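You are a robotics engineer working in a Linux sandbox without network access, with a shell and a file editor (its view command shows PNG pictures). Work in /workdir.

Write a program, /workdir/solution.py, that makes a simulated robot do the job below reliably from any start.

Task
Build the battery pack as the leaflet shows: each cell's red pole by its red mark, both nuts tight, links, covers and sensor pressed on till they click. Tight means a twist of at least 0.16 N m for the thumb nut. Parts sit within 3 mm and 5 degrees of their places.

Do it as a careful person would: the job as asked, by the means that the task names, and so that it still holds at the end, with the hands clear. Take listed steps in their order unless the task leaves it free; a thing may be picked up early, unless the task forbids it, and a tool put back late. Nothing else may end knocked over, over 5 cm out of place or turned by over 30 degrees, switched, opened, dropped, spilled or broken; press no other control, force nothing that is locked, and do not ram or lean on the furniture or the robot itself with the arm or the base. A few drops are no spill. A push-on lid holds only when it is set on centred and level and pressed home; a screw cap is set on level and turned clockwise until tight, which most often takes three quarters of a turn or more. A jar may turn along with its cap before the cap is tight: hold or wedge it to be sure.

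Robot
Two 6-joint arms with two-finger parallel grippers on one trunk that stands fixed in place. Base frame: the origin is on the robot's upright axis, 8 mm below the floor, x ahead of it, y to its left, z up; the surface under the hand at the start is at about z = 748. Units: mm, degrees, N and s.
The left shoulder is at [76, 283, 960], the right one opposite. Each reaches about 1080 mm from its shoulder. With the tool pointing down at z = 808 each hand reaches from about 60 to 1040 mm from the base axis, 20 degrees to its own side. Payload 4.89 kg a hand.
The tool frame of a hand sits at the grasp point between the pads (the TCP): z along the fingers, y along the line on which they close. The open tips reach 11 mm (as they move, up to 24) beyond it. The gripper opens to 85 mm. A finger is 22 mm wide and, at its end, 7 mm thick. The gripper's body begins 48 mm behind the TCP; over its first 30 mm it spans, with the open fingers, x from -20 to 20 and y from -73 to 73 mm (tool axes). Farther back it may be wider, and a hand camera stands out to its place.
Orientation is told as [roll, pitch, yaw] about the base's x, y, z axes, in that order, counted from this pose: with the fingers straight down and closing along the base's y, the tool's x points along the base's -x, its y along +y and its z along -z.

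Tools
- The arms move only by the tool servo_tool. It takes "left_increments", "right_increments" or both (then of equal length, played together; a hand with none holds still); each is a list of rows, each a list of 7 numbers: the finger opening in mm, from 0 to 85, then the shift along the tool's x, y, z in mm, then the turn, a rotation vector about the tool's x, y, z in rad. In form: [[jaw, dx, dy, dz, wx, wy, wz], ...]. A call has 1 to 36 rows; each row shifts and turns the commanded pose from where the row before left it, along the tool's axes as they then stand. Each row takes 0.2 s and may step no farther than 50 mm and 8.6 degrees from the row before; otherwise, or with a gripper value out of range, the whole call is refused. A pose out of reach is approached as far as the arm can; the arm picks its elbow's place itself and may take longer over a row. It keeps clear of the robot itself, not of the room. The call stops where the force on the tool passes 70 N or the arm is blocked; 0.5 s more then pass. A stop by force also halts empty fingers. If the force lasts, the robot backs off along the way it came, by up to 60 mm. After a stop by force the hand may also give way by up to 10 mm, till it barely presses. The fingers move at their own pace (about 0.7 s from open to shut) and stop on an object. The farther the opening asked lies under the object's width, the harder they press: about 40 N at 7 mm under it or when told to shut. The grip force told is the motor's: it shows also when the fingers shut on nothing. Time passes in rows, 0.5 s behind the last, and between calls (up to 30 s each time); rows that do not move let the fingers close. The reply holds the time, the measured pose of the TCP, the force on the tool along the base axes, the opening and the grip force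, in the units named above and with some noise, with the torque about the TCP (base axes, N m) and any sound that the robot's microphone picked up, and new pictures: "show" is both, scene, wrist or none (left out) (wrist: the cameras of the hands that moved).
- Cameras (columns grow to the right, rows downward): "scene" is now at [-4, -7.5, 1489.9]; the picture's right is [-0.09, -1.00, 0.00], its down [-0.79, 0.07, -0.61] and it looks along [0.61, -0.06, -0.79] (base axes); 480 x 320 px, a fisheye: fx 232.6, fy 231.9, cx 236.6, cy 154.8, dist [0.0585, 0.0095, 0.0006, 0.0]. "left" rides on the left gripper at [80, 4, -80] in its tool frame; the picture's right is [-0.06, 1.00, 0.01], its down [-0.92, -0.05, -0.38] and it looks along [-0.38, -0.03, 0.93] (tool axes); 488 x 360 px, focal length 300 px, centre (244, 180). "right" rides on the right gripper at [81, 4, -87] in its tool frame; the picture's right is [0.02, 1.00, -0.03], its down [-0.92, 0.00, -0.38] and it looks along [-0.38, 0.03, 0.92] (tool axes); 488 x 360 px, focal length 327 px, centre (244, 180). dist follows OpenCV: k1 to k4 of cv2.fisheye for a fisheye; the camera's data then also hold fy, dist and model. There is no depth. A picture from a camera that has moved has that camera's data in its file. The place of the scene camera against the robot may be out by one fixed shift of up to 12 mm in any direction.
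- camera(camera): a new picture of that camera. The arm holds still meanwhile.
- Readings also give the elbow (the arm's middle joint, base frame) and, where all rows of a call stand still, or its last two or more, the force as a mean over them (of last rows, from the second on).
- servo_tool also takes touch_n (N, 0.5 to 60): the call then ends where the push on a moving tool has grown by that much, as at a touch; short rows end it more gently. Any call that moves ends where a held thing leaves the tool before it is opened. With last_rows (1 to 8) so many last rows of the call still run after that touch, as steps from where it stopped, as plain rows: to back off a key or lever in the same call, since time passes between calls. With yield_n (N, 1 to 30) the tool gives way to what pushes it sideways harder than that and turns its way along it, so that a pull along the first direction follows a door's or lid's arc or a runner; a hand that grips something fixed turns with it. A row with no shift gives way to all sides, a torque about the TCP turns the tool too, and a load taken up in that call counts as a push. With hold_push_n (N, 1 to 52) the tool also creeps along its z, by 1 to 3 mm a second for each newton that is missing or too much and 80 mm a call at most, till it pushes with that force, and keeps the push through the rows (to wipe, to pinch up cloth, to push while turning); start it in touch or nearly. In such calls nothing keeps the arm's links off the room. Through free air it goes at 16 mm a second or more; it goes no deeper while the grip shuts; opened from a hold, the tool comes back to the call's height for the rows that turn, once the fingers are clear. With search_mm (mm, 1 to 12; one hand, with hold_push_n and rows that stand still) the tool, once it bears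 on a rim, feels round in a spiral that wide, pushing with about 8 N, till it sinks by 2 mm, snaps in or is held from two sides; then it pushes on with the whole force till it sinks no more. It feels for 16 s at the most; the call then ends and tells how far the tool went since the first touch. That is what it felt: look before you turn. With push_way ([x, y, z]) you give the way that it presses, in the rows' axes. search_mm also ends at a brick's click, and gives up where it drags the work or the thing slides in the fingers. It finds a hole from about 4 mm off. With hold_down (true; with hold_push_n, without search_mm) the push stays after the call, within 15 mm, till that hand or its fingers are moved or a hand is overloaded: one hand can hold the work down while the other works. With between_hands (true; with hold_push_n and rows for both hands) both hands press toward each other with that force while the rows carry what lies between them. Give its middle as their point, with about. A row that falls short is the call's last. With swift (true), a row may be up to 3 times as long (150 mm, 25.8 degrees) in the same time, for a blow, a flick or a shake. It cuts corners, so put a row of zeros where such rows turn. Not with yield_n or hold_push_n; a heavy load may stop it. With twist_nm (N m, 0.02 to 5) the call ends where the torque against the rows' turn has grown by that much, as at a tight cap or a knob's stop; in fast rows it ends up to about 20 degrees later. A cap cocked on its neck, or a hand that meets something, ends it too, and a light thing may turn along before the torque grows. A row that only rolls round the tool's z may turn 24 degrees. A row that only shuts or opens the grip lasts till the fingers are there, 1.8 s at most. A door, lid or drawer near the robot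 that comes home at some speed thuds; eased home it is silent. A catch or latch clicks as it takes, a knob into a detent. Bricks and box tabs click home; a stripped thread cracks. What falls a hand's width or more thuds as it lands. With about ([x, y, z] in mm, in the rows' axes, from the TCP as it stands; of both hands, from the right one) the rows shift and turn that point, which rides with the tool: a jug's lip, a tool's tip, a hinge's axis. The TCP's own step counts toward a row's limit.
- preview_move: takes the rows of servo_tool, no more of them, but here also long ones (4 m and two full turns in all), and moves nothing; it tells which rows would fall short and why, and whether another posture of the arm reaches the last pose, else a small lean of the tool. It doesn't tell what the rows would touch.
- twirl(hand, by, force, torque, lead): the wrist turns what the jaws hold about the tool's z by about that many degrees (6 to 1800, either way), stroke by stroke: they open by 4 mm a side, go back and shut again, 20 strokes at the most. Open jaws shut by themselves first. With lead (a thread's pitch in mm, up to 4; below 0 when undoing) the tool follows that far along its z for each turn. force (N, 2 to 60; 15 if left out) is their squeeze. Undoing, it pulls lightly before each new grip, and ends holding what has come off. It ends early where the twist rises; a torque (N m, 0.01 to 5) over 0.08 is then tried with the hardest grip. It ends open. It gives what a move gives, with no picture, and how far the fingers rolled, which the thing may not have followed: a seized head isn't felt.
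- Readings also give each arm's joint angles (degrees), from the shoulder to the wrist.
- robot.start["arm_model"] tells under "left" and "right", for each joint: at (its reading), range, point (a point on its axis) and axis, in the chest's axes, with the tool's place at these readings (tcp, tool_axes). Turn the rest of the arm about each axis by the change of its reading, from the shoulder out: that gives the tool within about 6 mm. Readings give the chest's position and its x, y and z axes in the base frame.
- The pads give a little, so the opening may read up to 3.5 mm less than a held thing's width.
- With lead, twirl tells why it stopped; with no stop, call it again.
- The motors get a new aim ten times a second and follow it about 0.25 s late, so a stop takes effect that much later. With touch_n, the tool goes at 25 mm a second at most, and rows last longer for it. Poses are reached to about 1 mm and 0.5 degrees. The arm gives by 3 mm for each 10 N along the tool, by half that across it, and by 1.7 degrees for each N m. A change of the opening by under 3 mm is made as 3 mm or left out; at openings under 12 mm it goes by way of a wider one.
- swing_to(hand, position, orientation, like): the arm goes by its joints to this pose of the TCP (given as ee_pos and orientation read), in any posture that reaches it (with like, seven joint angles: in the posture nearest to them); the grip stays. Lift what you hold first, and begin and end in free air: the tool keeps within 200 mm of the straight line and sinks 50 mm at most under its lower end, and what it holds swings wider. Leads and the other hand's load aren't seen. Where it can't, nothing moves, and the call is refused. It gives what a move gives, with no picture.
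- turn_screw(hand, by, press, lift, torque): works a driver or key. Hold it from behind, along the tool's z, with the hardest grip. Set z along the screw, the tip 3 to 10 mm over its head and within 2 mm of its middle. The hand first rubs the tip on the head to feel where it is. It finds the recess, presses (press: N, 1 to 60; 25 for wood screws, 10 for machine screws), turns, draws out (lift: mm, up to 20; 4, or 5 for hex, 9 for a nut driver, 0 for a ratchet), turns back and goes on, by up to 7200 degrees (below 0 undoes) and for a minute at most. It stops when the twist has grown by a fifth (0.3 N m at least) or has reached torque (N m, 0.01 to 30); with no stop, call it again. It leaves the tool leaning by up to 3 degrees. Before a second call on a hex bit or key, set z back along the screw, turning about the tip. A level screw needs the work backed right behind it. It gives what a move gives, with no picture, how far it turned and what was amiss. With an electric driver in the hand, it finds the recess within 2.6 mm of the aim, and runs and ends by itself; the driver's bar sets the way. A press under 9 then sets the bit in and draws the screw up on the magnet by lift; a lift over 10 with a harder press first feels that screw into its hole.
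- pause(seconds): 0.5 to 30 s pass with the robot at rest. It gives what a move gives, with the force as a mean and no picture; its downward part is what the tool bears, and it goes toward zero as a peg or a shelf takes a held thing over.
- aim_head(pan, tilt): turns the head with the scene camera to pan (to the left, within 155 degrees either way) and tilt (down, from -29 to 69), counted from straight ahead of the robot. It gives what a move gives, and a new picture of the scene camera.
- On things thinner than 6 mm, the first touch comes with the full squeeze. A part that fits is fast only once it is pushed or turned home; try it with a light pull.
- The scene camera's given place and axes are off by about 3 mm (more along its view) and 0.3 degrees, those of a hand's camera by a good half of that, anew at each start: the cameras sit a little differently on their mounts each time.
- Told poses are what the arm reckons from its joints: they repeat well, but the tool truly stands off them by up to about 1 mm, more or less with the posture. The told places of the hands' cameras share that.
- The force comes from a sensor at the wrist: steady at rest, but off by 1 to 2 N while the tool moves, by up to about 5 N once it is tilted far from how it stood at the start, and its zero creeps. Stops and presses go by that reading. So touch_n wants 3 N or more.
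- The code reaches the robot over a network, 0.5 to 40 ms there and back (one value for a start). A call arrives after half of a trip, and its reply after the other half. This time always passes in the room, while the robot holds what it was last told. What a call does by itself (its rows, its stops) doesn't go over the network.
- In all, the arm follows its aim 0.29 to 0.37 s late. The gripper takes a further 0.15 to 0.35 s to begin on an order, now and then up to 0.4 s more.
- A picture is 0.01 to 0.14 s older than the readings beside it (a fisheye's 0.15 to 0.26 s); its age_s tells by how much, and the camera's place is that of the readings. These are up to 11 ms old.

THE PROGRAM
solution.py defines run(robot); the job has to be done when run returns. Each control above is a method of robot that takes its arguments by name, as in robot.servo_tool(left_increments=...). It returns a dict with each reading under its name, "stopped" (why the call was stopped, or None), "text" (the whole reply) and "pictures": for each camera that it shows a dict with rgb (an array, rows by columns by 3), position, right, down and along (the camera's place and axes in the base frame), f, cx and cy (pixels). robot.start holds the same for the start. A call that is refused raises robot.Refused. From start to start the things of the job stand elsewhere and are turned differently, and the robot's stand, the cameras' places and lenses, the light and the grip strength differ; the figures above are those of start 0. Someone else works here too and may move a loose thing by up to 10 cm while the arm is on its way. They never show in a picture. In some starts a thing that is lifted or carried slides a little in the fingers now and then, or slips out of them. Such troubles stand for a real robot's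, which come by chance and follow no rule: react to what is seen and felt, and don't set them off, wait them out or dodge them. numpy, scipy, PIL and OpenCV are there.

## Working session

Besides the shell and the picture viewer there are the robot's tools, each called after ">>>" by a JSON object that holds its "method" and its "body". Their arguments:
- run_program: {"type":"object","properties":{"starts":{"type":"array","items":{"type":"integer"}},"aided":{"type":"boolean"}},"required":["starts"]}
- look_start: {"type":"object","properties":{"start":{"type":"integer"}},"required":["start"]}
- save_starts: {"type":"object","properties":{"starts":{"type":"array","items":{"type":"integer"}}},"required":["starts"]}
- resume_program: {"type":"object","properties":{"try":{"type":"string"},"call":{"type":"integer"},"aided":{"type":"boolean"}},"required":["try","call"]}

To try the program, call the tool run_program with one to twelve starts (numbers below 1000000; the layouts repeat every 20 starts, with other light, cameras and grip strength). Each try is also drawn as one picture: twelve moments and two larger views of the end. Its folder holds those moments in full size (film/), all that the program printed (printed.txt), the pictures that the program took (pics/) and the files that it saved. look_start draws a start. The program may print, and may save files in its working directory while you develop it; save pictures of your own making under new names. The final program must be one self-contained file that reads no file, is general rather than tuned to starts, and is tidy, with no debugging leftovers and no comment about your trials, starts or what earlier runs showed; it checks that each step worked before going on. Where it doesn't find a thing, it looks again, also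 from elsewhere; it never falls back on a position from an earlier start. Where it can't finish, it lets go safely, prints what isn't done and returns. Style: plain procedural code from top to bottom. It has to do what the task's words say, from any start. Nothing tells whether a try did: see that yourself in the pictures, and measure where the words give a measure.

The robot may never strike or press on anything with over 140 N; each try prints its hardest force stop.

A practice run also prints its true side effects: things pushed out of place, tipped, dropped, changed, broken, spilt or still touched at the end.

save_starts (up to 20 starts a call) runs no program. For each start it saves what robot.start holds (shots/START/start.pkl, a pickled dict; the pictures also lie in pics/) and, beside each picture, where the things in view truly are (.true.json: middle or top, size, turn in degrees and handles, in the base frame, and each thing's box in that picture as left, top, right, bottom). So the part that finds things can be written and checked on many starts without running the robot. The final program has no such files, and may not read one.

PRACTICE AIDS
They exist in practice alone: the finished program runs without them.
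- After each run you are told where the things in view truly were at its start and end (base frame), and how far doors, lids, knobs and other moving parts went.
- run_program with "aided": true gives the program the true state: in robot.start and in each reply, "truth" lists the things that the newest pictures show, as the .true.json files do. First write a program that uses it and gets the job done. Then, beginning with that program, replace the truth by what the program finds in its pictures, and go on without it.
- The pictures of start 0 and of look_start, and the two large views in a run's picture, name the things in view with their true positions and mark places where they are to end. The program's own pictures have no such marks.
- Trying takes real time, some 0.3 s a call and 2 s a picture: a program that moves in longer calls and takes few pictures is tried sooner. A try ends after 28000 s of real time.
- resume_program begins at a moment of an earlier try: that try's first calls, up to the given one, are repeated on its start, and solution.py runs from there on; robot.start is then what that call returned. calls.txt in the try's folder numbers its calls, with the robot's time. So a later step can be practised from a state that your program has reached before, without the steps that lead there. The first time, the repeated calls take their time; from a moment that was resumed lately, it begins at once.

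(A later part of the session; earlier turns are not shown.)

```bash
cd /workdir && ls && wc -l src/*
```

```text
build.py
dev.py
dev_run1.py
dev_survey.py
e.py
ed.py
exp1.py
exp2.py
exp3.py
exp4.py
exp5.py
exp6.py
fake.py
fits.py
geo.py
harness.py
lg.sh
lib0.py
m1.pkl
m1.py
m2.py
meas.py
mock.py
mont.py
pics
room.py
runs
sheet.py
shots
solution.py
src
src_v1
src_v2
st.py
start0
t1.py
t10.py
t11.py
t12.py
t13.py
t14.py
t15.py
t16.py
t17.py
t18.py
t2.py
t3.py
t4.py
t5.py
t6.py
t7.py
t8.py
t9.py
tr.py
tt.py
v
vs.py
vw.py
why.py
  210 src/10_motion.py
   82 src/20_view.py
  193 src/30_shapes.py
  174 src/40_fit.py
  154 src/50_find.py
  126 src/55_room.py
  113 src/60_travel.py
   78 src/65_survey.py
  212 src/70_plan.py
  285 src/80_handle.py
   23 src/85_search.py
  152 src/90_main.py
 1802 total
```

```bash
cd /workdir && cat src/00* src/10_motion* src/20_view* 2>/dev/null
```

```text
"""Builds the battery pack: barriers, cells, top frame, nuts, links, sensor and covers.

Lengths are in mm and angles in degrees. A pose is a 4 x 4 matrix in the base frame.
"""
import cv2
import numpy as np
from scipy import ndimage
from scipy.spatial import cKDTree
from scipy.spatial.transform import Rotation

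HANDS = ("left", "right")
UP = np.array([0.0, 0.0, 1.0])
DOWNWARD = np.diag([-1.0, 1.0, -1.0, 1.0])
TABLE_TINT = np.array([1.04, 1.04, 0.92])
STEP_NOISE = np.array([0.4, 0.4, 0.4, 0.2, 0.2, 0.2])
STATE = {}


class Trouble(Exception):
    """A step did not work out; the text says what was seen or felt."""


# ---------------------------------------------------------------- poses

def shift(x=0.0, y=0.0, z=0.0):
    pose = np.eye(4)
    pose[:3, 3] = x, y, z
    return pose


def spin(x=0.0, y=0.0, z=0.0):
    """The turn by a rotation vector."""
    pose = np.eye(4)
    pose[:3, :3] = cv2.Rodrigues(np.radians([x, y, z]))[0]
    return pose


def inverse(pose):
    return np.linalg.inv(pose)


def apply(pose, points):
    return np.asarray(points, float) @ pose[:3, :3].T + pose[:3, 3]


def turn_of(pose):
    return Rotation.from_matrix(pose[:3, :3]).as_rotvec(degrees=True)


def unit(vectors):
    vectors = np.asarray(vectors, float)
    return vectors / np.maximum(np.linalg.norm(vectors, axis=-1, keepdims=True), 1e-9)


def heading(vector):
    return float(np.degrees(np.arctan2(vector[1], vector[0])))


def angle_between(first, second):
    return float(np.degrees(np.arccos(np.clip(unit(first) @ unit(second), -1, 1))))


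def apart(first, second):
    """Distance and angle between two poses."""
    step = inverse(first) @ second
    return float(np.linalg.norm(step[:3, 3])), float(np.linalg.norm(turn_of(step)))


def stepped(change):
    """The pose for three shifts and a rotation vector."""
    return shift(*change[:3]) @ spin(*change[3:6])


def change_of(pose):
    return np.r_[pose[:3, 3], turn_of(pose)]


def raised(pose, height):
    return shift(z=height) @ pose


def moved_to(pose, position):
    result = pose.copy()
    result[:3, 3] = position
    return result


# ---------------------------------------------------------------- the arms

def arm_dimensions(start, hand):
    model = start["arm_model"][hand]
    points, across = np.array(model["point"]), np.array(model["axis"][1])
    flat = points - np.outer(points @ across, across)
    return {"base": points[0] + start["chest position"],
            "upper": np.linalg.norm(flat[3] - flat[0]),
            "fore": np.linalg.norm(flat[4] - flat[3]),
            "side": (points[6] - points[0]) @ across,
            "wrist": abs((points[6] - points[5]) @ model["axis"][5]),
            "tool": abs((model["tcp"] - points[5]) @ model["axis"][6])}


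def posture(hand, pose):
    """Where elbow and wrist stand for a tool pose, and the slack left before a joint's limit."""
    arm = STATE[hand]["arm"]
    along = pose[:3, 2]
    head = pose[:3, 3] - arm["tool"] * along
    out = head - arm["base"]
    azimuth = np.arctan2(out[1], out[0]) - np.arcsin(np.clip(arm["side"] / np.hypot(*out[:2]), -1, 1))
    ahead = np.array([np.cos(azimuth), np.sin(azimuth), 0.0])
    across = np.array([-ahead[1], ahead[0], 0.0])
    link = unit(np.cross(along, across))
    knuckle = head - arm["wrist"] * link
    wrist = knuckle - arm["side"] * across
    far, high = (wrist - arm["base"]) @ ahead, wrist[2] - arm["base"][2]
    span = np.hypot(far, high)
    bend = (span ** 2 + arm["upper"] ** 2 - arm["fore"] ** 2) / (2 * span * arm["upper"])
    rise = np.arctan2(high, far) + np.arccos(np.clip(bend, -1, 1))
    elbow = arm["base"] + arm["upper"] * (np.cos(rise) * ahead + np.sin(rise) * UP)
    roll = float(np.degrees(np.arctan2(link @ pose[:3, 1], -link @ pose[:3, 0])))
    slack = min(arm["upper"] + arm["fore"] - 5 - span, far - 190, 4 * (164 - abs(roll)),
                4 * (62 - abs(angle_between(along, across) - 90)))
    return {"joints": np.array([elbow, wrist, knuckle, head]), "roll": roll, "slack": slack}


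def with_roll(hand, pose, roll):
    return pose @ spin(z=roll - posture(hand, pose)["roll"])


def tip_reach(opening):
    """How far the finger tips stand beyond the grasp point."""
    return float(np.interp(opening, [0, 6, 15, 25, 35, 45, 55, 70, 85],
                           [24.0, 24.0, 24.0, 23.6, 22.8, 21.5, 19.6, 16.0, 10.7]))


def note(reply):
    """Keeps the readings, sounds and pictures of a reply."""
    STATE["clicked"] |= any(sound in str(reply.get("heard")) for sound in ("snap", "click"))
    for hand in HANDS:
        side = STATE[hand]
        if hand + "_ee_pos" in reply:
            pose = shift(*reply[hand + "_ee_pos"])
            pose[:3, :3] = Rotation.from_euler("xyz", reply[hand + "_orientation"], degrees=True).as_matrix()
            side["pose"] = pose @ DOWNWARD
            side["opening"] = reply[hand + "_grip_width"]
            side["twist"] = reply[hand + "_wrist_torque"][2]
        if hand in reply.get("pictures", {}):
            side["view"] = make_view(hand, reply["pictures"][hand])
    return reply


def play(paths, **options):
    """Leads each hand through its list of poses and keeps track of the commanded pose."""
    count = max(len(path) for path in paths.values())
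    show = options.pop("show", None)
    for first in range(0, count, 36):
        rows = {}
        for hand, path in paths.items():
            side = STATE[hand]
            rows[hand + "_increments"] = []
            for index in range(first, min(first + 36, count)):
                step = inverse(side["aim"]) @ path[min(index, len(path) - 1)]
                move, turn = np.round(step[:3, 3], 1), np.round(np.radians(turn_of(step)), 3)
                rows[hand + "_increments"].append(np.r_[side["jaw"], move, turn].tolist())
                side["aim"] = side["aim"] @ shift(*move) @ spin(*np.degrees(turn))
        if show and first + 36 >= count:
            options["show"] = show
        try:
            reply = note(STATE["robot"].servo_tool(**rows, **options))
        except STATE["robot"].Refused as refusal:
            for hand in paths:
                STATE[hand]["aim"] = STATE[hand]["pose"]
            raise Trouble(f"a move was refused: {refusal}")
        if reply["stopped"]:
            break
    for hand in paths:
        side = STATE[hand]
        if reply["stopped"] or "hold_push_n" in options or "out of reach" in reply["text"]:
            side["aim"] = side["pose"]
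    return reply


def trim_aim(hand):
    """In free air: draws the reckoned commanded pose toward the measured one, which moves in coarse steps."""
    side = STATE[hand]
    miss = change_of(inverse(side["aim"]) @ side["pose"])
    side["aim"] = side["aim"] @ stepped(miss - np.clip(0.6 * miss, -STEP_NOISE, STEP_NOISE))


def straight(start, goal, pace=40.0):
    """Poses along a straight line, at most pace mm apart."""
    distance, angle = apart(start, goal)
    count = int(max(1, np.ceil(distance / pace), np.ceil(angle / 8)))
    turn = turn_of(inverse(start) @ goal)
    return [moved_to(start @ spin(*turn * share), start[:3, 3] + share * (goal[:3, 3] - start[:3, 3]))
            for share in np.arange(1, count + 1) / count]


def sweep(hand, start, goal, pace=40.0):
    """Like straight, but the wrist turns the way round that its last joint allows."""
    first, last = posture(hand, start)["roll"], posture(hand, goal)["roll"]
    lean = unit(np.cross(start[:3, 2], goal[:3, 2])) * angle_between(start[:3, 2], goal[:3, 2])
    distance = np.linalg.norm(goal[:3, 3] - start[:3, 3])
    count = int(max(1, np.ceil(distance / pace), np.ceil(np.hypot(last - first, np.linalg.norm(lean)) / 7)))
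    path = [start]
    for share in np.arange(1, count + 1) / count:
        pose = moved_to(spin(*lean * share) @ start, start[:3, 3] + share * (goal[:3, 3] - start[:3, 3]))
        path += straight(path[-1], with_roll(hand, pose, first + share * (last - first)), pace + 1)
    return path[1:]


# ---------------------------------------------------------------- pictures

def make_view(hand, picture):
    """A hand camera's picture with what is needed to measure in it."""
    told = shift(*picture["position"])
    told[:3, :3] = Rotation.from_matrix(np.array([picture["right"], picture["down"], picture["along"]]).T).as_matrix()
    return {"hand": hand, "rgb": np.asarray(picture["rgb"]), "told": told, "f": picture["f"],
            "centre": np.array([picture["cx"] - 0.5, picture["cy"] - 0.5]),
            "tool": STATE[hand]["pose"], "opening": STATE[hand]["opening"]}


def camera_pose(view):
    return view["told"] @ STATE[view["hand"]]["mount_error"]


def project(view, points):
    local = apply(inverse(camera_pose(view)), points)
    return local[..., :2] / np.maximum(local[..., 2:], 1.0) * view["f"] + view["centre"]


def sample(image, pixels, border=0.0):
    """The image's values at a two-dimensional array of pixel places."""
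    pixels = np.clip(pixels, -9, 9999).astype(np.float32)
    return cv2.remap(image, pixels[..., 0], pixels[..., 1], cv2.INTER_LINEAR, borderValue=(border,) * 4)


def corners(low, high):
    return np.array([[x, y, z] for x in (low[0], high[0]) for y in (low[1], high[1]) for z in (low[2], high[2])], float)


def open_sight(view):
    """One for the pixels that the hand's own fingers do not hide."""
    if "sight" not in view:
        mask = np.ones(view["rgb"].shape[:2], np.float32)
        half, tip = view["opening"] / 2, tip_reach(view["opening"])
        for side in (-1, 1):
            outline = np.vstack([corners((-13, side * (half - 0.5), tip - 45), (13, side * (half + 15), tip + 2)),
                                 corners((-18, side * (half + 5), tip - 60), (18, side * (half + 33), tip - 40))])
            pixels = project(view, apply(view["tool"], outline))
            cv2.fillConvexPoly(mask, cv2.convexHull(np.round(pixels).astype(np.int32)), 0)
        view["sight"] = mask
    return view["sight"]


def table_colour(views):
    """The commonest colour among the bright, even stretches of these pictures."""
    pixels = []
    for view in views:
        small = cv2.resize(view["rgb"], None, fx=0.25, fy=0.25, interpolation=cv2.INTER_AREA).astype(np.float32)
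        even = cv2.morphologyEx(small.mean(2), cv2.MORPH_GRADIENT, np.ones((5, 5))) < 14
        pixels.append(small[even])
    pixels = np.vstack(pixels)
    return np.median(pixels[pixels.sum(1) > 0.75 * np.percentile(pixels.sum(1), 90)], axis=0)


def balanced(view):
    """The picture with the camera's colour cast taken out, the table being about one in brightness."""
    if "balanced" not in view:
        view["balanced"] = (view["rgb"] * (TABLE_TINT / STATE[view["hand"]]["table_colour"])).astype(np.float32)
    return view["balanced"]


def level_grid(low, high, step, level):
    xs, ys = np.arange(low[0], high[0], step), np.arange(low[1], high[1], step)
    return np.stack(np.broadcast_arrays(xs[:, None], ys[None, :], level), -1).astype(float)


def level_homography(view, grid):
    """Takes a level grid's column and row to the view's pixel."""
    local = apply(inverse(camera_pose(view)), [grid[0, 1], grid[1, 0], grid[0, 0]])
    lens = np.array([[view["f"], 0, view["centre"][0]], [0, view["f"], view["centre"][1]], [0, 0, 1]])
    return lens @ np.array([local[0] - local[2], local[1] - local[2], local[2]]).T


def from_above(view, image, grid):
    """The image laid onto a level grid of points, and where the view shows the grid."""
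    mapping, size, flags = level_homography(view, grid), grid.shape[1::-1], cv2.INTER_LINEAR | cv2.WARP_INVERSE_MAP
    ahead = mapping[2, 2] + mapping[2, 0] * np.arange(size[0]) + mapping[2, 1] * np.arange(size[1])[:, None] > 20
    shown = cv2.warpPerspective(open_sight(view), mapping, size, flags=flags) > 0.99
    return cv2.warpPerspective(image, mapping, size, flags=flags), shown & ahead
```

```bash
cd /workdir && cat src/30_shapes.py src/55_room.py src/60_travel.py
```

```text
# ---------------------------------------------------------------- what the parts look like

HUES = {"red": (1, 13, 0.30), "orange": (20, 10, 0.45), "yellow": (49, 10, 0.42),
        "tan": (46, 22, 0.22), "green": (125, 32, 0.20), "blue": (206, 14, 0.38)}
CHANNELS = {"red": (0.8, -0.55, -0.25), "orange": (0.6, -0.1, -0.7), "yellow": (0.3, 0.25, -0.85),
            "tan": (0.7, 0.2, -0.7), "green": (-0.75, 0.55, -0.2), "blue": (-0.8, 0.0, 0.55),
            "dark": (-0.58, -0.58, -0.58), "black": (-0.58, -0.58, -0.58),
            "light": (0.58, 0.58, 0.58), "any": (0.0, 0.0, 0.0)}
PITCH, ROW, STUD = 31.4, 15.7, 79.45
FLOOR, RIB, WALL, DECK, LID = 4.6, 9.7, 44.6, 78.2, 84.3
BAYS = PITCH * np.array([-1.5, -0.5, 0.5, 1.5])
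ROUND = ("nut", "sensor", "red cover", "black cover")
LAID_IN = ("barrier", "cell", "frame")


def ramp(values, middle, width):
    return np.clip((values - middle) / width + 0.5, 0, 1)


def colour_map(view, colour):
    """How well each pixel fits a colour, from zero to one."""
    if colour not in view:
        hue, strength, value = cv2.split(cv2.cvtColor(cv2.GaussianBlur(balanced(view), (0, 0), 0.6), cv2.COLOR_RGB2HSV))
        if colour == "dark":
            view[colour] = ramp(value, 0.66, -0.4) * ramp(strength * value, 0.22, -0.1)
        elif colour == "grey":
            blueness = balanced(view)[..., 2] - balanced(view)[..., 0]
            view[colour] = ramp(value - 4 * blueness, 0.6, -0.3) * ramp(strength * value, 0.24, -0.1)
        elif colour == "light":
            view[colour] = ramp(value, 0.9, 0.8) * ramp(strength, 0.2, -0.15)
        elif colour == "table":
            tint = cv2.GaussianBlur(balanced(view), (0, 0), 1.0) / TABLE_TINT.astype(np.float32)
            view[colour] = ramp(np.ptp(tint, axis=2) / (value + 0.01), 0.085, -0.04) * ramp(value, 0.6, 0.2)
            view[colour] *= ramp(cv2.morphologyEx(value, cv2.MORPH_TOPHAT, np.ones((15, 15))), 0.2, -0.1)
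        elif colour in ("black", "hole"):
            width = 61 if colour == "black" else 19
            view[colour] = ramp(value / (cv2.morphologyEx(value, cv2.MORPH_CLOSE, np.ones((width, width))) + 0.001), 0.65, -0.4)
            view[colour] *= ramp(strength, 0.35, -0.15) if colour == "black" else 1
        elif colour == "metal":
            shine = cv2.morphologyEx(np.log(value + 0.05), cv2.MORPH_GRADIENT, np.ones((7, 7)))
            view[colour] = ramp(shine, 0.45, 0.4) * ramp(strength, 0.35, -0.15)
        elif colour == "bright line":
            view[colour] = ramp(cv2.morphologyEx(value, cv2.MORPH_TOPHAT, np.ones((9, 9))), 0.15, 0.3)
        else:
            middle, spread, least = HUES[colour]
            off = np.abs((hue - middle + 180) % 360 - 180)
            view[colour] = ramp(off, spread + 1, -8) * ramp(strength, least, 0.12) * ramp(value, 0.2, 0.1)
    return view[colour]


def rectangle(x0, x1, y0, y1, z):
    (x0, x1), (y0, y1) = sorted((x0, x1)), sorted((y0, y1))
    return np.array([[x0, y0, z], [x1, y0, z], [x1, y1, z], [x0, y1, z]], float)


def circle(x, y, z, radius, count=20):
    angles = np.arange(count) * 2 * np.pi / count
    return np.c_[x + radius * np.cos(angles), y + radius * np.sin(angles), np.full(count, float(z))]


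def cylinder(radius, bottom, top):
    return np.vstack([circle(0, 0, bottom, radius), circle(0, 0, top, radius)])


def lattice(xs, ys, zs):
    return np.stack(np.meshgrid(xs, ys, zs), -1).reshape(-1, 3).astype(float)


def surroundings(low, high):
    """Points 5 mm outside a box."""
    return np.delete(lattice(*np.linspace(np.subtract(low, 5), np.add(high, 5), 3).T), 13, 0)


def case_shape():
    marks = [(rectangle(side * 61.4, side * 90.8, -33.3, 33.3, DECK), "any") for side in (-1, 1)]
    reds, plain = [], []
    for x, side in zip(BAYS, (1, -1, 1, -1)):
        marks += [(rectangle(x - 10, x + 10, side * 27.4, side * 33.3, WALL), "red"),
                  (rectangle(x - 10, x + 10, side * 6.7, side * 24.6, FLOOR), "red")]
        for points, sign in ((reds, side), (plain, -side)):
            points += [lattice([x - 6, x, x + 6], sign * 30.3, WALL), lattice([x - 5, x + 5], sign * 14, FLOOR)]
    towers = lattice([-86, -68, 68, 86], [-28, -12, 12, 28], DECK)
    label = lattice([70, 76, 82], -33.3, [58, 70])
    return {"colour": "grey", "marks": marks, "solid": None, "rests": [np.eye(4)],
            "blocks": [((61.4, -33.3, 0), (90.8, 33.3, DECK)), ((-90.8, -33.3, 0), (-61.4, 33.3, DECK)),
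                       ((-62, 27.4, 0), (62, 33.3, WALL)), ((-62, -33.3, 0), (62, -27.4, WALL)),
                       ((77, -2.5, DECK), (82, 2.5, 91)), ((-82, -2.5, DECK), (-77, 2.5, 91))],
            "spots": [(np.vstack(reds), UP, "red", 0.6), (np.vstack(plain), UP, "red", -0.4),
                      (np.vstack([towers, lattice([-85, -40, 0, 40, 85], [-28, 0, 28], 5)]), None, "grey", 0.4),
                      (label, (0, -1, 0), "red", 0.08), (label, (0, -1, 0), "grey", -0.08)]}


def cell_shape():
    green = lattice([-10, 10], [-22, 0, 22], [6, 25, 45])
    return {"colour": "green", "silhouette": True, "solid": np.vstack([corners((-13, -25.2, 0), (13, 25.2, 72)), corners((-11.9, -26.3, 0), (11.9, 26.3, 72))]),
            "rests": [np.eye(4), spin(y=90), spin(y=-90), spin(x=90), spin(x=-90), spin(x=180)],
            "key": ("red", (0, ROW, 73.4), 6),
            "marks": [(rectangle(-10.75, 10.75, 7.8, 23.55, 73.4), "dark"),
                      (rectangle(-10.75, 10.75, -23.55, -7.8, 73.4), "dark")],
            "blocks": [((-13.1, -26.4, 0), (13.1, 26.4, 73.4)),
                       ((-3, 12.7, 73.4), (3, 18.7, 90)), ((-3, -18.7, 73.4), (3, -12.7, 90))],
            "spots": [(green, None, "green", 0.6), (surroundings((-13, -26, 0), (13, 26, 72)), None, "green", -0.4),
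                      (lattice([-7, 7], [11, 20], 73.4), UP, "red", 0.3),
                      (lattice([-7, 7], [-11, -20], 73.4), UP, "dark", 0.2),
                      (lattice([-7, 7], [-4, 4], 73.4), UP, "light", 0.15),
                      (lattice([-7, 7], [-15, 0, 15], 73.4), UP, "green", -0.2),
                      (lattice(0, [-ROW, ROW], [79, 83, 87]), None, "metal", 0.25),
                      (lattice(0, [-ROW, ROW], [-6, -10, -14]), None, "metal", -0.25)]}


def barrier_shape():
    shape = small_shape("tan", corners((-1.6, -29.5, 0), (1.6, 29.5, 63)))
    rim = np.vstack([lattice(0, [-34, 34], [10, 31, 53]), lattice(0, [-20, 0, 20], [-4.5, 67.5])])
    return dict(shape, marks=[(rectangle(-1.6, 1.6, -29.5, 29.5, 63), "light")], rests=[np.eye(4), spin(y=90), spin(x=90)],
                spots=[(lattice(0, [-25, -9, 9, 25], [5, 22, 41, 58]), None, "tan", 1.0), (rim, None, "tan", -0.7)])


def racked_barrier_shape():
    return dict(barrier_shape(), key=("bright line", (0, 0, 63), 4), feet=(4,), spots=[
        (lattice(0, [-26, -13, 0, 13, 26], [30, 45, 59]), None, "tan", 0.6),
        (np.vstack([lattice(0, [-35, 35], [40, 62]), lattice(0, [-15, 15], 72)]), None, "tan", -0.3),
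        (lattice(0, np.linspace(-27, 27, 7), 63), UP, "bright line", 0.5),
        (lattice([-7, 7], [-20, 0, 20], 63), UP, "bright line", -0.3),
        (lattice([-16, 16], [-30, 0, 30], 12), UP, "dark", 0.5)])


def frame_shape():
    holes = [(x, ROW, 3.55) for x in BAYS] + [(x, -ROW, 3.55) for x in BAYS[1:3]]
    holes += [(0, ROW, 2.5), (STUD, 0, 3.3), (-STUD, 0, 3.3)]
    discs = [(BAYS[0], -ROW, 10.67), (BAYS[3], -ROW, 10.67)]
    marks = [(circle(x, y, 6, radius, 14), "dark") for x, y, radius in holes + discs]
    marks += [(rectangle(side * 65.05, side * 87.2, -26.15, -14.95, 6), "dark") for side in (-1, 1)]
    printed = np.vstack([circle(BAYS[3], -ROW, 6, 7, 6), lattice([69, 76, 83], -20.5, 6)])
    return {"colour": "red", "solid": None, "rests": [np.eye(4), spin(x=60), spin(x=-60)], "key": ("red", (BAYS[3], -ROW, 6), 7),
            "marks": marks + [(rectangle(-90.8, 90.8, -27.5, 27.5, 6), "light")],
            "blocks": [((-90.8, -27.5, 0), (90.8, 27.5, 6))],
            "spots": [(printed, UP, "red", 0.4), (printed * (-1, 1, 1), UP, "dark", 0.35),
                      (np.vstack([lattice([-85, -62, -31, 31, 62, 85], [8, 23], 6), lattice([-28, 0, 28], [-22, -5], 6)]),
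                       UP, "light", 0.45)]}


def small_shape(colour, solid, holes=(), pin=False):
    low, high = solid.min(0), solid.max(0)
    middle, half = (low + high) / 2, (high - low) / 2
    inside = middle + half * lattice([-0.65, 0, 0.65], [-0.55, 0.55], [-0.7, 0.7])
    shape = {"colour": colour, "silhouette": True, "solid": solid, "rests": [np.eye(4), spin(x=90), spin(x=180)], "blocks": [(low, high)],
             "marks": [(circle(x, 0, 0, 3.85, 12)[::-1], "dark") for x in holes],
             "spots": [(inside, None, colour, 1.0), (surroundings(low, high), None, colour, -0.9)]}
    if holes:
        dots = np.vstack([circle(x, 0, 0, 1.3, 4) for x in holes])
        shape["spots"] += [(dots, -UP, "hole", 0.3), (dots + high[2] * UP, UP, "hole", -0.3)]
    if pin:
        dots = lattice([-1, 1], [-1, 1], [3, 5])
        shape["spots"] += [(-dots, None, "metal", 0.3), (dots + (high[2] + 1) * UP, None, "metal", -0.2)]
    return shape


def nut_shape():
    shape = small_shape("blue", np.vstack([cylinder(11.8, 4, 14.6), circle(0, 0, 0, 6)]))
    return dict(shape, marks=[(circle(0, 0, 14.6, 3.1, 12), "dark")], rests=shape["rests"][:2])


def holder_shape():
    shape = small_shape("black", corners((-13.8, -13.8, 0), (13.8, 13.8, 11.4)))
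    shape["spots"] += [(circle(0, 0, 6, 12.5), None, "black", 0.5), (circle(0, 0, 6, 40, 40), None, "dark", -2.0)]
    return dict(shape, marks=[(circle(0, 0, 11.4, 2.85), "dark")], rests=[np.eye(4)])


COVER = np.vstack([cylinder(7.75, 0, 16.7), circle(0, 0, 19.7, 5.8)])
LINK = np.vstack([rectangle(-22.5, 22.5, -6.2, 6.2, 0), rectangle(-22.4, 22.4, -6.85, 6.85, 16), rectangle(-21.6, 21.6, -6, 6, 16.7)])
SENSOR = np.vstack([cylinder(5.7, 0, 22.3), circle(0, 0, 23.3, 5.1)])
SHAPES = {"case": case_shape(), "cell": cell_shape(), "barrier": barrier_shape(), "racked barrier": racked_barrier_shape(),
          "frame": frame_shape(), "nut": nut_shape(), "holder": holder_shape(), "rack": {"blocks": [((-22.5, -42, 0), (22.5, 42, 23))]},
          "link": dict(small_shape("orange", LINK, holes=(-ROW, ROW)), rests=[np.eye(4), spin(x=90), spin(x=180), spin(y=90)]),
          "sensor": dict(small_shape("yellow", SENSOR, pin=True), feet=(0, 12)),
          "red cover": small_shape("red", COVER, holes=(0,)),
          "black cover": small_shape("black", COVER, holes=(0,))}
SHAPES["black cover"]["spots"].append((surroundings((-14, -14, -5), (14, 14, 25)), None, "dark", -1.0))


def middle_of(kind):
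    blocks = np.array(SHAPES[kind]["blocks"][:2 if kind == "case" else 1], float)
    return blocks.mean((0, 1)) * STATE["scale"]


def centre_of(part):
    return apply(part["pose"], middle_of(part["kind"]))


def corners_of(kind):
    return np.vstack([corners(*block) for block in SHAPES[kind]["blocks"]]) * STATE["scale"]


# ---------------------------------------------------------------- what is in the way

# Tall things are charted some 15 mm too wide, so the margin kept from them may shrink where a part lies close by.
TALL_MARGINS = (12, 5, -2, -9, -15)

def edge_agreement(views, greys, grid):
    """How well the edges in the views coincide when they are laid onto a level grid."""
    total, power, seen = 0j, 0.0, 0.0
    for view, grey in zip(views, greys):
        image, shown = from_above(view, grey, grid)
        shown = cv2.erode(shown.astype(np.float32), np.ones((7, 7)))
        image = cv2.GaussianBlur(image, (0, 0), 0.8)
        slope = (cv2.Sobel(image, -1, 1, 0) + 1j * cv2.Sobel(image, -1, 0, 1)) / 8
        slope *= shown / (np.abs(slope) + 0.03)
        total, power, seen = total + slope, power + np.abs(slope) ** 2, seen + shown
    common = cv2.blur(np.abs(total) ** 2 - power, (7, 7))
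    return common / cv2.blur((seen + 1) * (power + 0.015 * seen) + 0.1, (7, 7))


def tall_things(views):
    """Points above the table at which the views agree better than anywhere else along their rays."""
    grids = [level_grid(*WORK_AREA, 3, STATE["table"] + height) for height in range(0, 330, 7)]
    greys = [cv2.GaussianBlur(np.log(balanced(view).min(2) + 0.15), (0, 0), 0.7) for view in views]
    agreement = np.array([edge_agreement(views, greys, grid) for grid in grids], np.float32)
    likely = agreement > 0.3
    points, scores = np.concatenate([grid[where] for grid, where in zip(grids, likely)]), agreement[likely]
    wins, bare, seen = 0.0, 0.0, 0.0
    for view, grey in zip(views, greys):
        size = view["rgb"].shape[1::-1]
        best = np.max([cv2.warpPerspective(layer, level_homography(view, grid), size)
                       for layer, grid in zip(agreement, grids)], 0)
        pixels = project(view, points)[:, ::-1].T
        shown = ndimage.map_coordinates(open_sight(view), pixels, order=0)
        wins, seen = wins + shown * (scores > ndimage.map_coordinates(best, pixels, order=1) - 0.03), seen + shown
        plain = (colour_map(view, "table") > 0.5) & (cv2.morphologyEx(grey, cv2.MORPH_GRADIENT, np.ones((5, 5))) < 0.1)
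        bare = bare + shown * ndimage.map_coordinates(plain, pixels, order=0)
    points = points[(wins > 0.6 * seen) & (wins > 3) & (bare < 0.15 * seen) & (points[:, 2] > STATE["table"] + 30)]
    return points[cKDTree(points).query_ball_point(points, 20, return_length=True) > 40]


def low_things(views):
    """Points on whatever covers a patch of the table."""
    grid = level_grid(*WORK_AREA, 2.5, STATE["table"] + 3)
    share, seen = colour_share("table", views, grid)
    return grid[ndimage.binary_opening((share < 0.25) & (seen > 1), np.ones((2, 2)))] + 5 * UP


def distance_to(part, points):
    """How far the points are from the box round a part."""
    box, local = corners_of(part["kind"]), apply(inverse(part["pose"]), points)
    return np.linalg.norm(local - np.clip(local, box.min(0), box.max(0)), axis=-1)


def chart_room(tall, low):
    """Keeps what else stands on the table, apart from the parts."""
    for part in STATE["parts"]:
        tall, low = tall[distance_to(part, tall) > 35], low[distance_to(part, low) > 6]
    columns = [tall[tall[:, 2] - drop > STATE["table"] + 25] - drop * UP for drop in range(0, 320, 12)]
    STATE["tall"] = cKDTree(np.unique(np.round(np.vstack(columns) / 12), axis=0) * 12)
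    STATE["low"] = cKDTree(low)


def hand_balls(hand, opening):
    """Balls that cover the hand, as rows of x, y, z in the tool's frame and radius; the pads' ends come first."""
    half, tip = opening / 2, tip_reach(opening)
    balls = [(x, side * (half + 3.5), tip - 3.5, 3.5) for side in (-1, 1) for x in (-8, -3, 3, 8)]
    for side in (-1, 1):
        balls += [(x, side * (half + 6.3), tip - back, 6.3) for x in (-5, 5) for back in (13, 21, 30, 39)]
        balls += [(0, side * (half + 15), tip - back, 17) for back in (58, 76)]
    balls += [(0, y, z, 25) for y in (-50, -25, 0, 25, 50) for z in (-72, -98)]
    balls += [(0, 0, z, 48) for z in (-130, -165, -200)] + [(-43, 0, -101, 29), (52, 0, -115, 25)]
    return np.array(balls + [(*(STATE[hand]["mount"][:3, 3] + (3, 0, -15)), 32)])


def arm_balls(hand, pose):
    elbow, wrist, knuckle, head = posture(hand, pose)["joints"]
    middles = np.vstack([np.linspace(elbow, wrist, 7), np.linspace(wrist, knuckle, 3)[1:], np.linspace(knuckle, head, 3)[1:]])
    return np.c_[middles, np.full(len(middles), 62.0)]


def part_balls(kind):
    """Balls that fill the box round a part."""
    low, high = corners_of(kind).min(0), corners_of(kind).max(0)
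    radius = min(np.min(high - low) / 2, 7)
    middles = lattice(*[np.linspace(a + radius, b - radius, int((b - a - 2 * radius) / 12 + 1.99)) for a, b in zip(low, high)])
    return np.c_[middles, np.full(len(middles), radius)]


def free_distance(points, without=()):
    """How far each point is from everything on the table."""
    distances = [STATE["tall"].query(points, distance_upper_bound=150)[0] - STATE["margin"],
                 STATE["low"].query(points, distance_upper_bound=120)[0]]
    distances += [distance_to_blocks(part, points) for part in all_but(*without)]
    return np.min(distances, 0)


def distance_to_blocks(part, points):
    local = apply(inverse(part["pose"]), points)
    return np.min([np.linalg.norm(local - np.clip(local, low, high), axis=-1)
                   for low, high in np.array(SHAPES[part["kind"]]["blocks"]) * STATE["scale"]], 0)


def parked(hand):
    """Where a hand waits while the other one works."""
    base = STATE[hand]["arm"]["base"]
    return shift(base[0] + 320, 0.75 * base[1] + 0.4 * STATE["middle"], STATE["table"] + 420) @ DOWNWARD


def clearance(hand, poses, opening, without=()):
    """For each tool pose, how far hand, arm and load stay from things, table, the sides and the other arm."""
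    balls, load = hand_balls(hand, opening), STATE[hand]["load"]
    if load and not any(load is part for part in without):
        carried = part_balls(load["kind"])
        balls = np.vstack([balls, np.c_[apply(STATE[hand]["hold"], carried[:, :3]), carried[:, 3]]])
        without = [load, *without]
    balls = np.array([np.vstack([np.c_[apply(pose, balls[:, :3]), balls[:, 3]], arm_balls(hand, pose)]) for pose in poses])
    middles = balls[..., :3]
    above = middles[..., 2] - STATE["table"]
    above[:, :8] = 4 * above[:, :8] - 3
    other = HANDS[hand == "left"]
    rival = np.vstack([arm_balls(other, parked(other))[:, :3], apply(parked(other), [(0, 0, -20), (30, 0, -110)])])
    distances = [free_distance(middles, without), above, STATE["side_room"] - np.abs(middles[..., 1] - STATE["middle"]),
                 cKDTree(rival).query(middles)[0] - 100]
    return np.min(np.min(distances, 0) - balls[..., 3], 1)


# ---------------------------------------------------------------- moving about and looking

IMPOSSIBLE = 1000.0


def strain(hand, poses, opening, without=(), wanted=15.0):
    """What speaks against each pose: a joint near its limit, or too little room."""
    slack = np.array([posture(hand, pose)["slack"] for pose in poses])
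    costs = np.maximum(0, 25 - slack) + IMPOSSIBLE * (slack < 2)
    if np.any(slack >= 2):
        room = clearance(hand, np.array(poses)[slack >= 2], opening, without)
        costs[slack >= 2] += 60 * np.maximum(0, 1 - room / wanted) ** 2 + IMPOSSIBLE * (room < wanted / 3 - 2.5)
    return costs


def within_reach(hand, pose):
    """The pose, shifted toward or away from the shoulder as far as the arm needs."""
    if posture(hand, pose)["slack"] >= 2:
        return pose
    outward, roll = unit((pose[:3, 3] - STATE[hand]["arm"]["base"])[:2]), posture(hand, pose)["roll"]
    for step in sorted(range(-300, 301, 10), key=abs):
        moved = with_roll(hand, shift(*outward * step) @ pose, roll)
        if posture(hand, moved)["slack"] >= 2:
            return moved
    return pose


def route(hand, start, goal, level, pace):
    """Up to a level, across, and down."""
    first, last = (within_reach(hand, raised(pose, max(0, level - pose[2, 3]))) for pose in (start, goal))
    path = [start]
    for one, other in ((start, first), (first, last), (last, goal)):
        for pose in sweep(hand, one, other, pace):
            path += straight(path[-1], within_reach(hand, pose), pace + 1)
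        path.append(path[-1])
    return path[1:] + straight(path[-1], goal, pace)


def travel(hand, goal, show=None):
    """Brings a hand to a pose by the lowest way that is free."""
    side = STATE[hand]
    start, opening = side["aim"], max(side["opening"], side["jaw"])
    options = []
    for level in [0, *np.arange(max(start[2, 3], goal[2, 3]), STATE["table"] + 460, 30)]:
        path = np.array([start] + route(hand, start, goal, level, 20))
        room = clearance(hand, path, opening)
        ends = [room[end] - 2 + 0.1 * np.linalg.norm(path[:, :3, 3] - path[end, :3, 3], axis=1) for end in (0, -1)]
        options.append((np.max(np.minimum(np.minimum(*ends), 18) - room), level))
        if options[-1][0] <= 0:
            break
    path = route(hand, start, goal, min(options)[1], 25 if side["load"] else 40)
    for _ in range(2):
        reply = play({hand: path + [goal]}, show=show)
        trim_aim(hand)
        if reply["stopped"] or apart(side["pose"], goal)[0] > 25:
            break
        if apart(side["pose"], goal)[0] < 4:
            return
        path = straight(side["aim"], goal, 10)
    raise Trouble(reply["stopped"] or f"the {hand} hand did not get where it was sent")


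def eye_poses(hand, eye, target):
    """The tool poses that put the hand's camera at a place, looking at a point, and what speaks against each."""
    way = unit(np.subtract(target, eye))
    camera = shift(*eye) @ spin(*unit(np.cross(-UP, way)) * angle_between(-UP, way)) @ DOWNWARD
    poses = [camera @ spin(z=roll) @ spin(x=-4) @ inverse(STATE[hand]["mount"]) for roll in range(0, 360, 15)]
    now = posture(hand, STATE[hand]["aim"])["roll"]
    effort = [0.5 * angle_between(pose[:3, 2], -UP) + 0.05 * abs(posture(hand, pose)["roll"] - now) for pose in poses]
    return poses, strain(hand, poses, 85, wanted=30) + effort


def look_from(hand, eyes, target):
    """Takes a picture of a point from the first of the places that the camera can get to, if there is one."""
    for eye in eyes:
        poses, costs = eye_poses(hand, eye, target)
        if costs.min() < IMPOSSIBLE:
            STATE[hand]["jaw"] = 85
            travel(hand, poses[np.argmin(costs)], show="wrist")
            return [STATE[hand]["view"]]
    return []


def sight_blocked(eye, target):
    """How badly tall things and parts stand between an eye and a point."""
    tall = STATE["tall"].query(np.linspace(eye, target, 14)[:-3])[0].min() < 25
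    return 2 * tall + any(behind(eye, target[None], part["pose"], np.array(SHAPES[part["kind"]]["blocks"]) * STATE["scale"])[0]
                          for part in STATE["parts"] if distance_to_blocks(part, target) > 2)


def look_round(hand, target, distance, ways):
    """Pictures of a point from several ways, each given as a heading and an angle from the upright."""
    views = []
    for azimuth, slant in ways:
        eyes = [target + apply(spin(z=azimuth + aside) @ spin(y=slant * steeper), UP) * distance * farther
                for steeper in (1, 0.7, 0.3) for farther in (1, 1.25, 1.6) for aside in (0, 25, -25, 55, -55)]
        views += look_from(hand, (eye for badly in (0, 1) for eye in eyes if sight_blocked(eye, target) == badly), target)
    return views


def park(hand):
    """Takes a hand up and out of the other's way."""
    STATE[hand]["jaw"] = 85
    travel(hand, parked(hand))


def take_turn(hand):
    """Parks the hand that worked last when the other one is to work."""
    if STATE["working"] not in (hand, None):
        park(STATE["working"])
    STATE["working"] = hand
```

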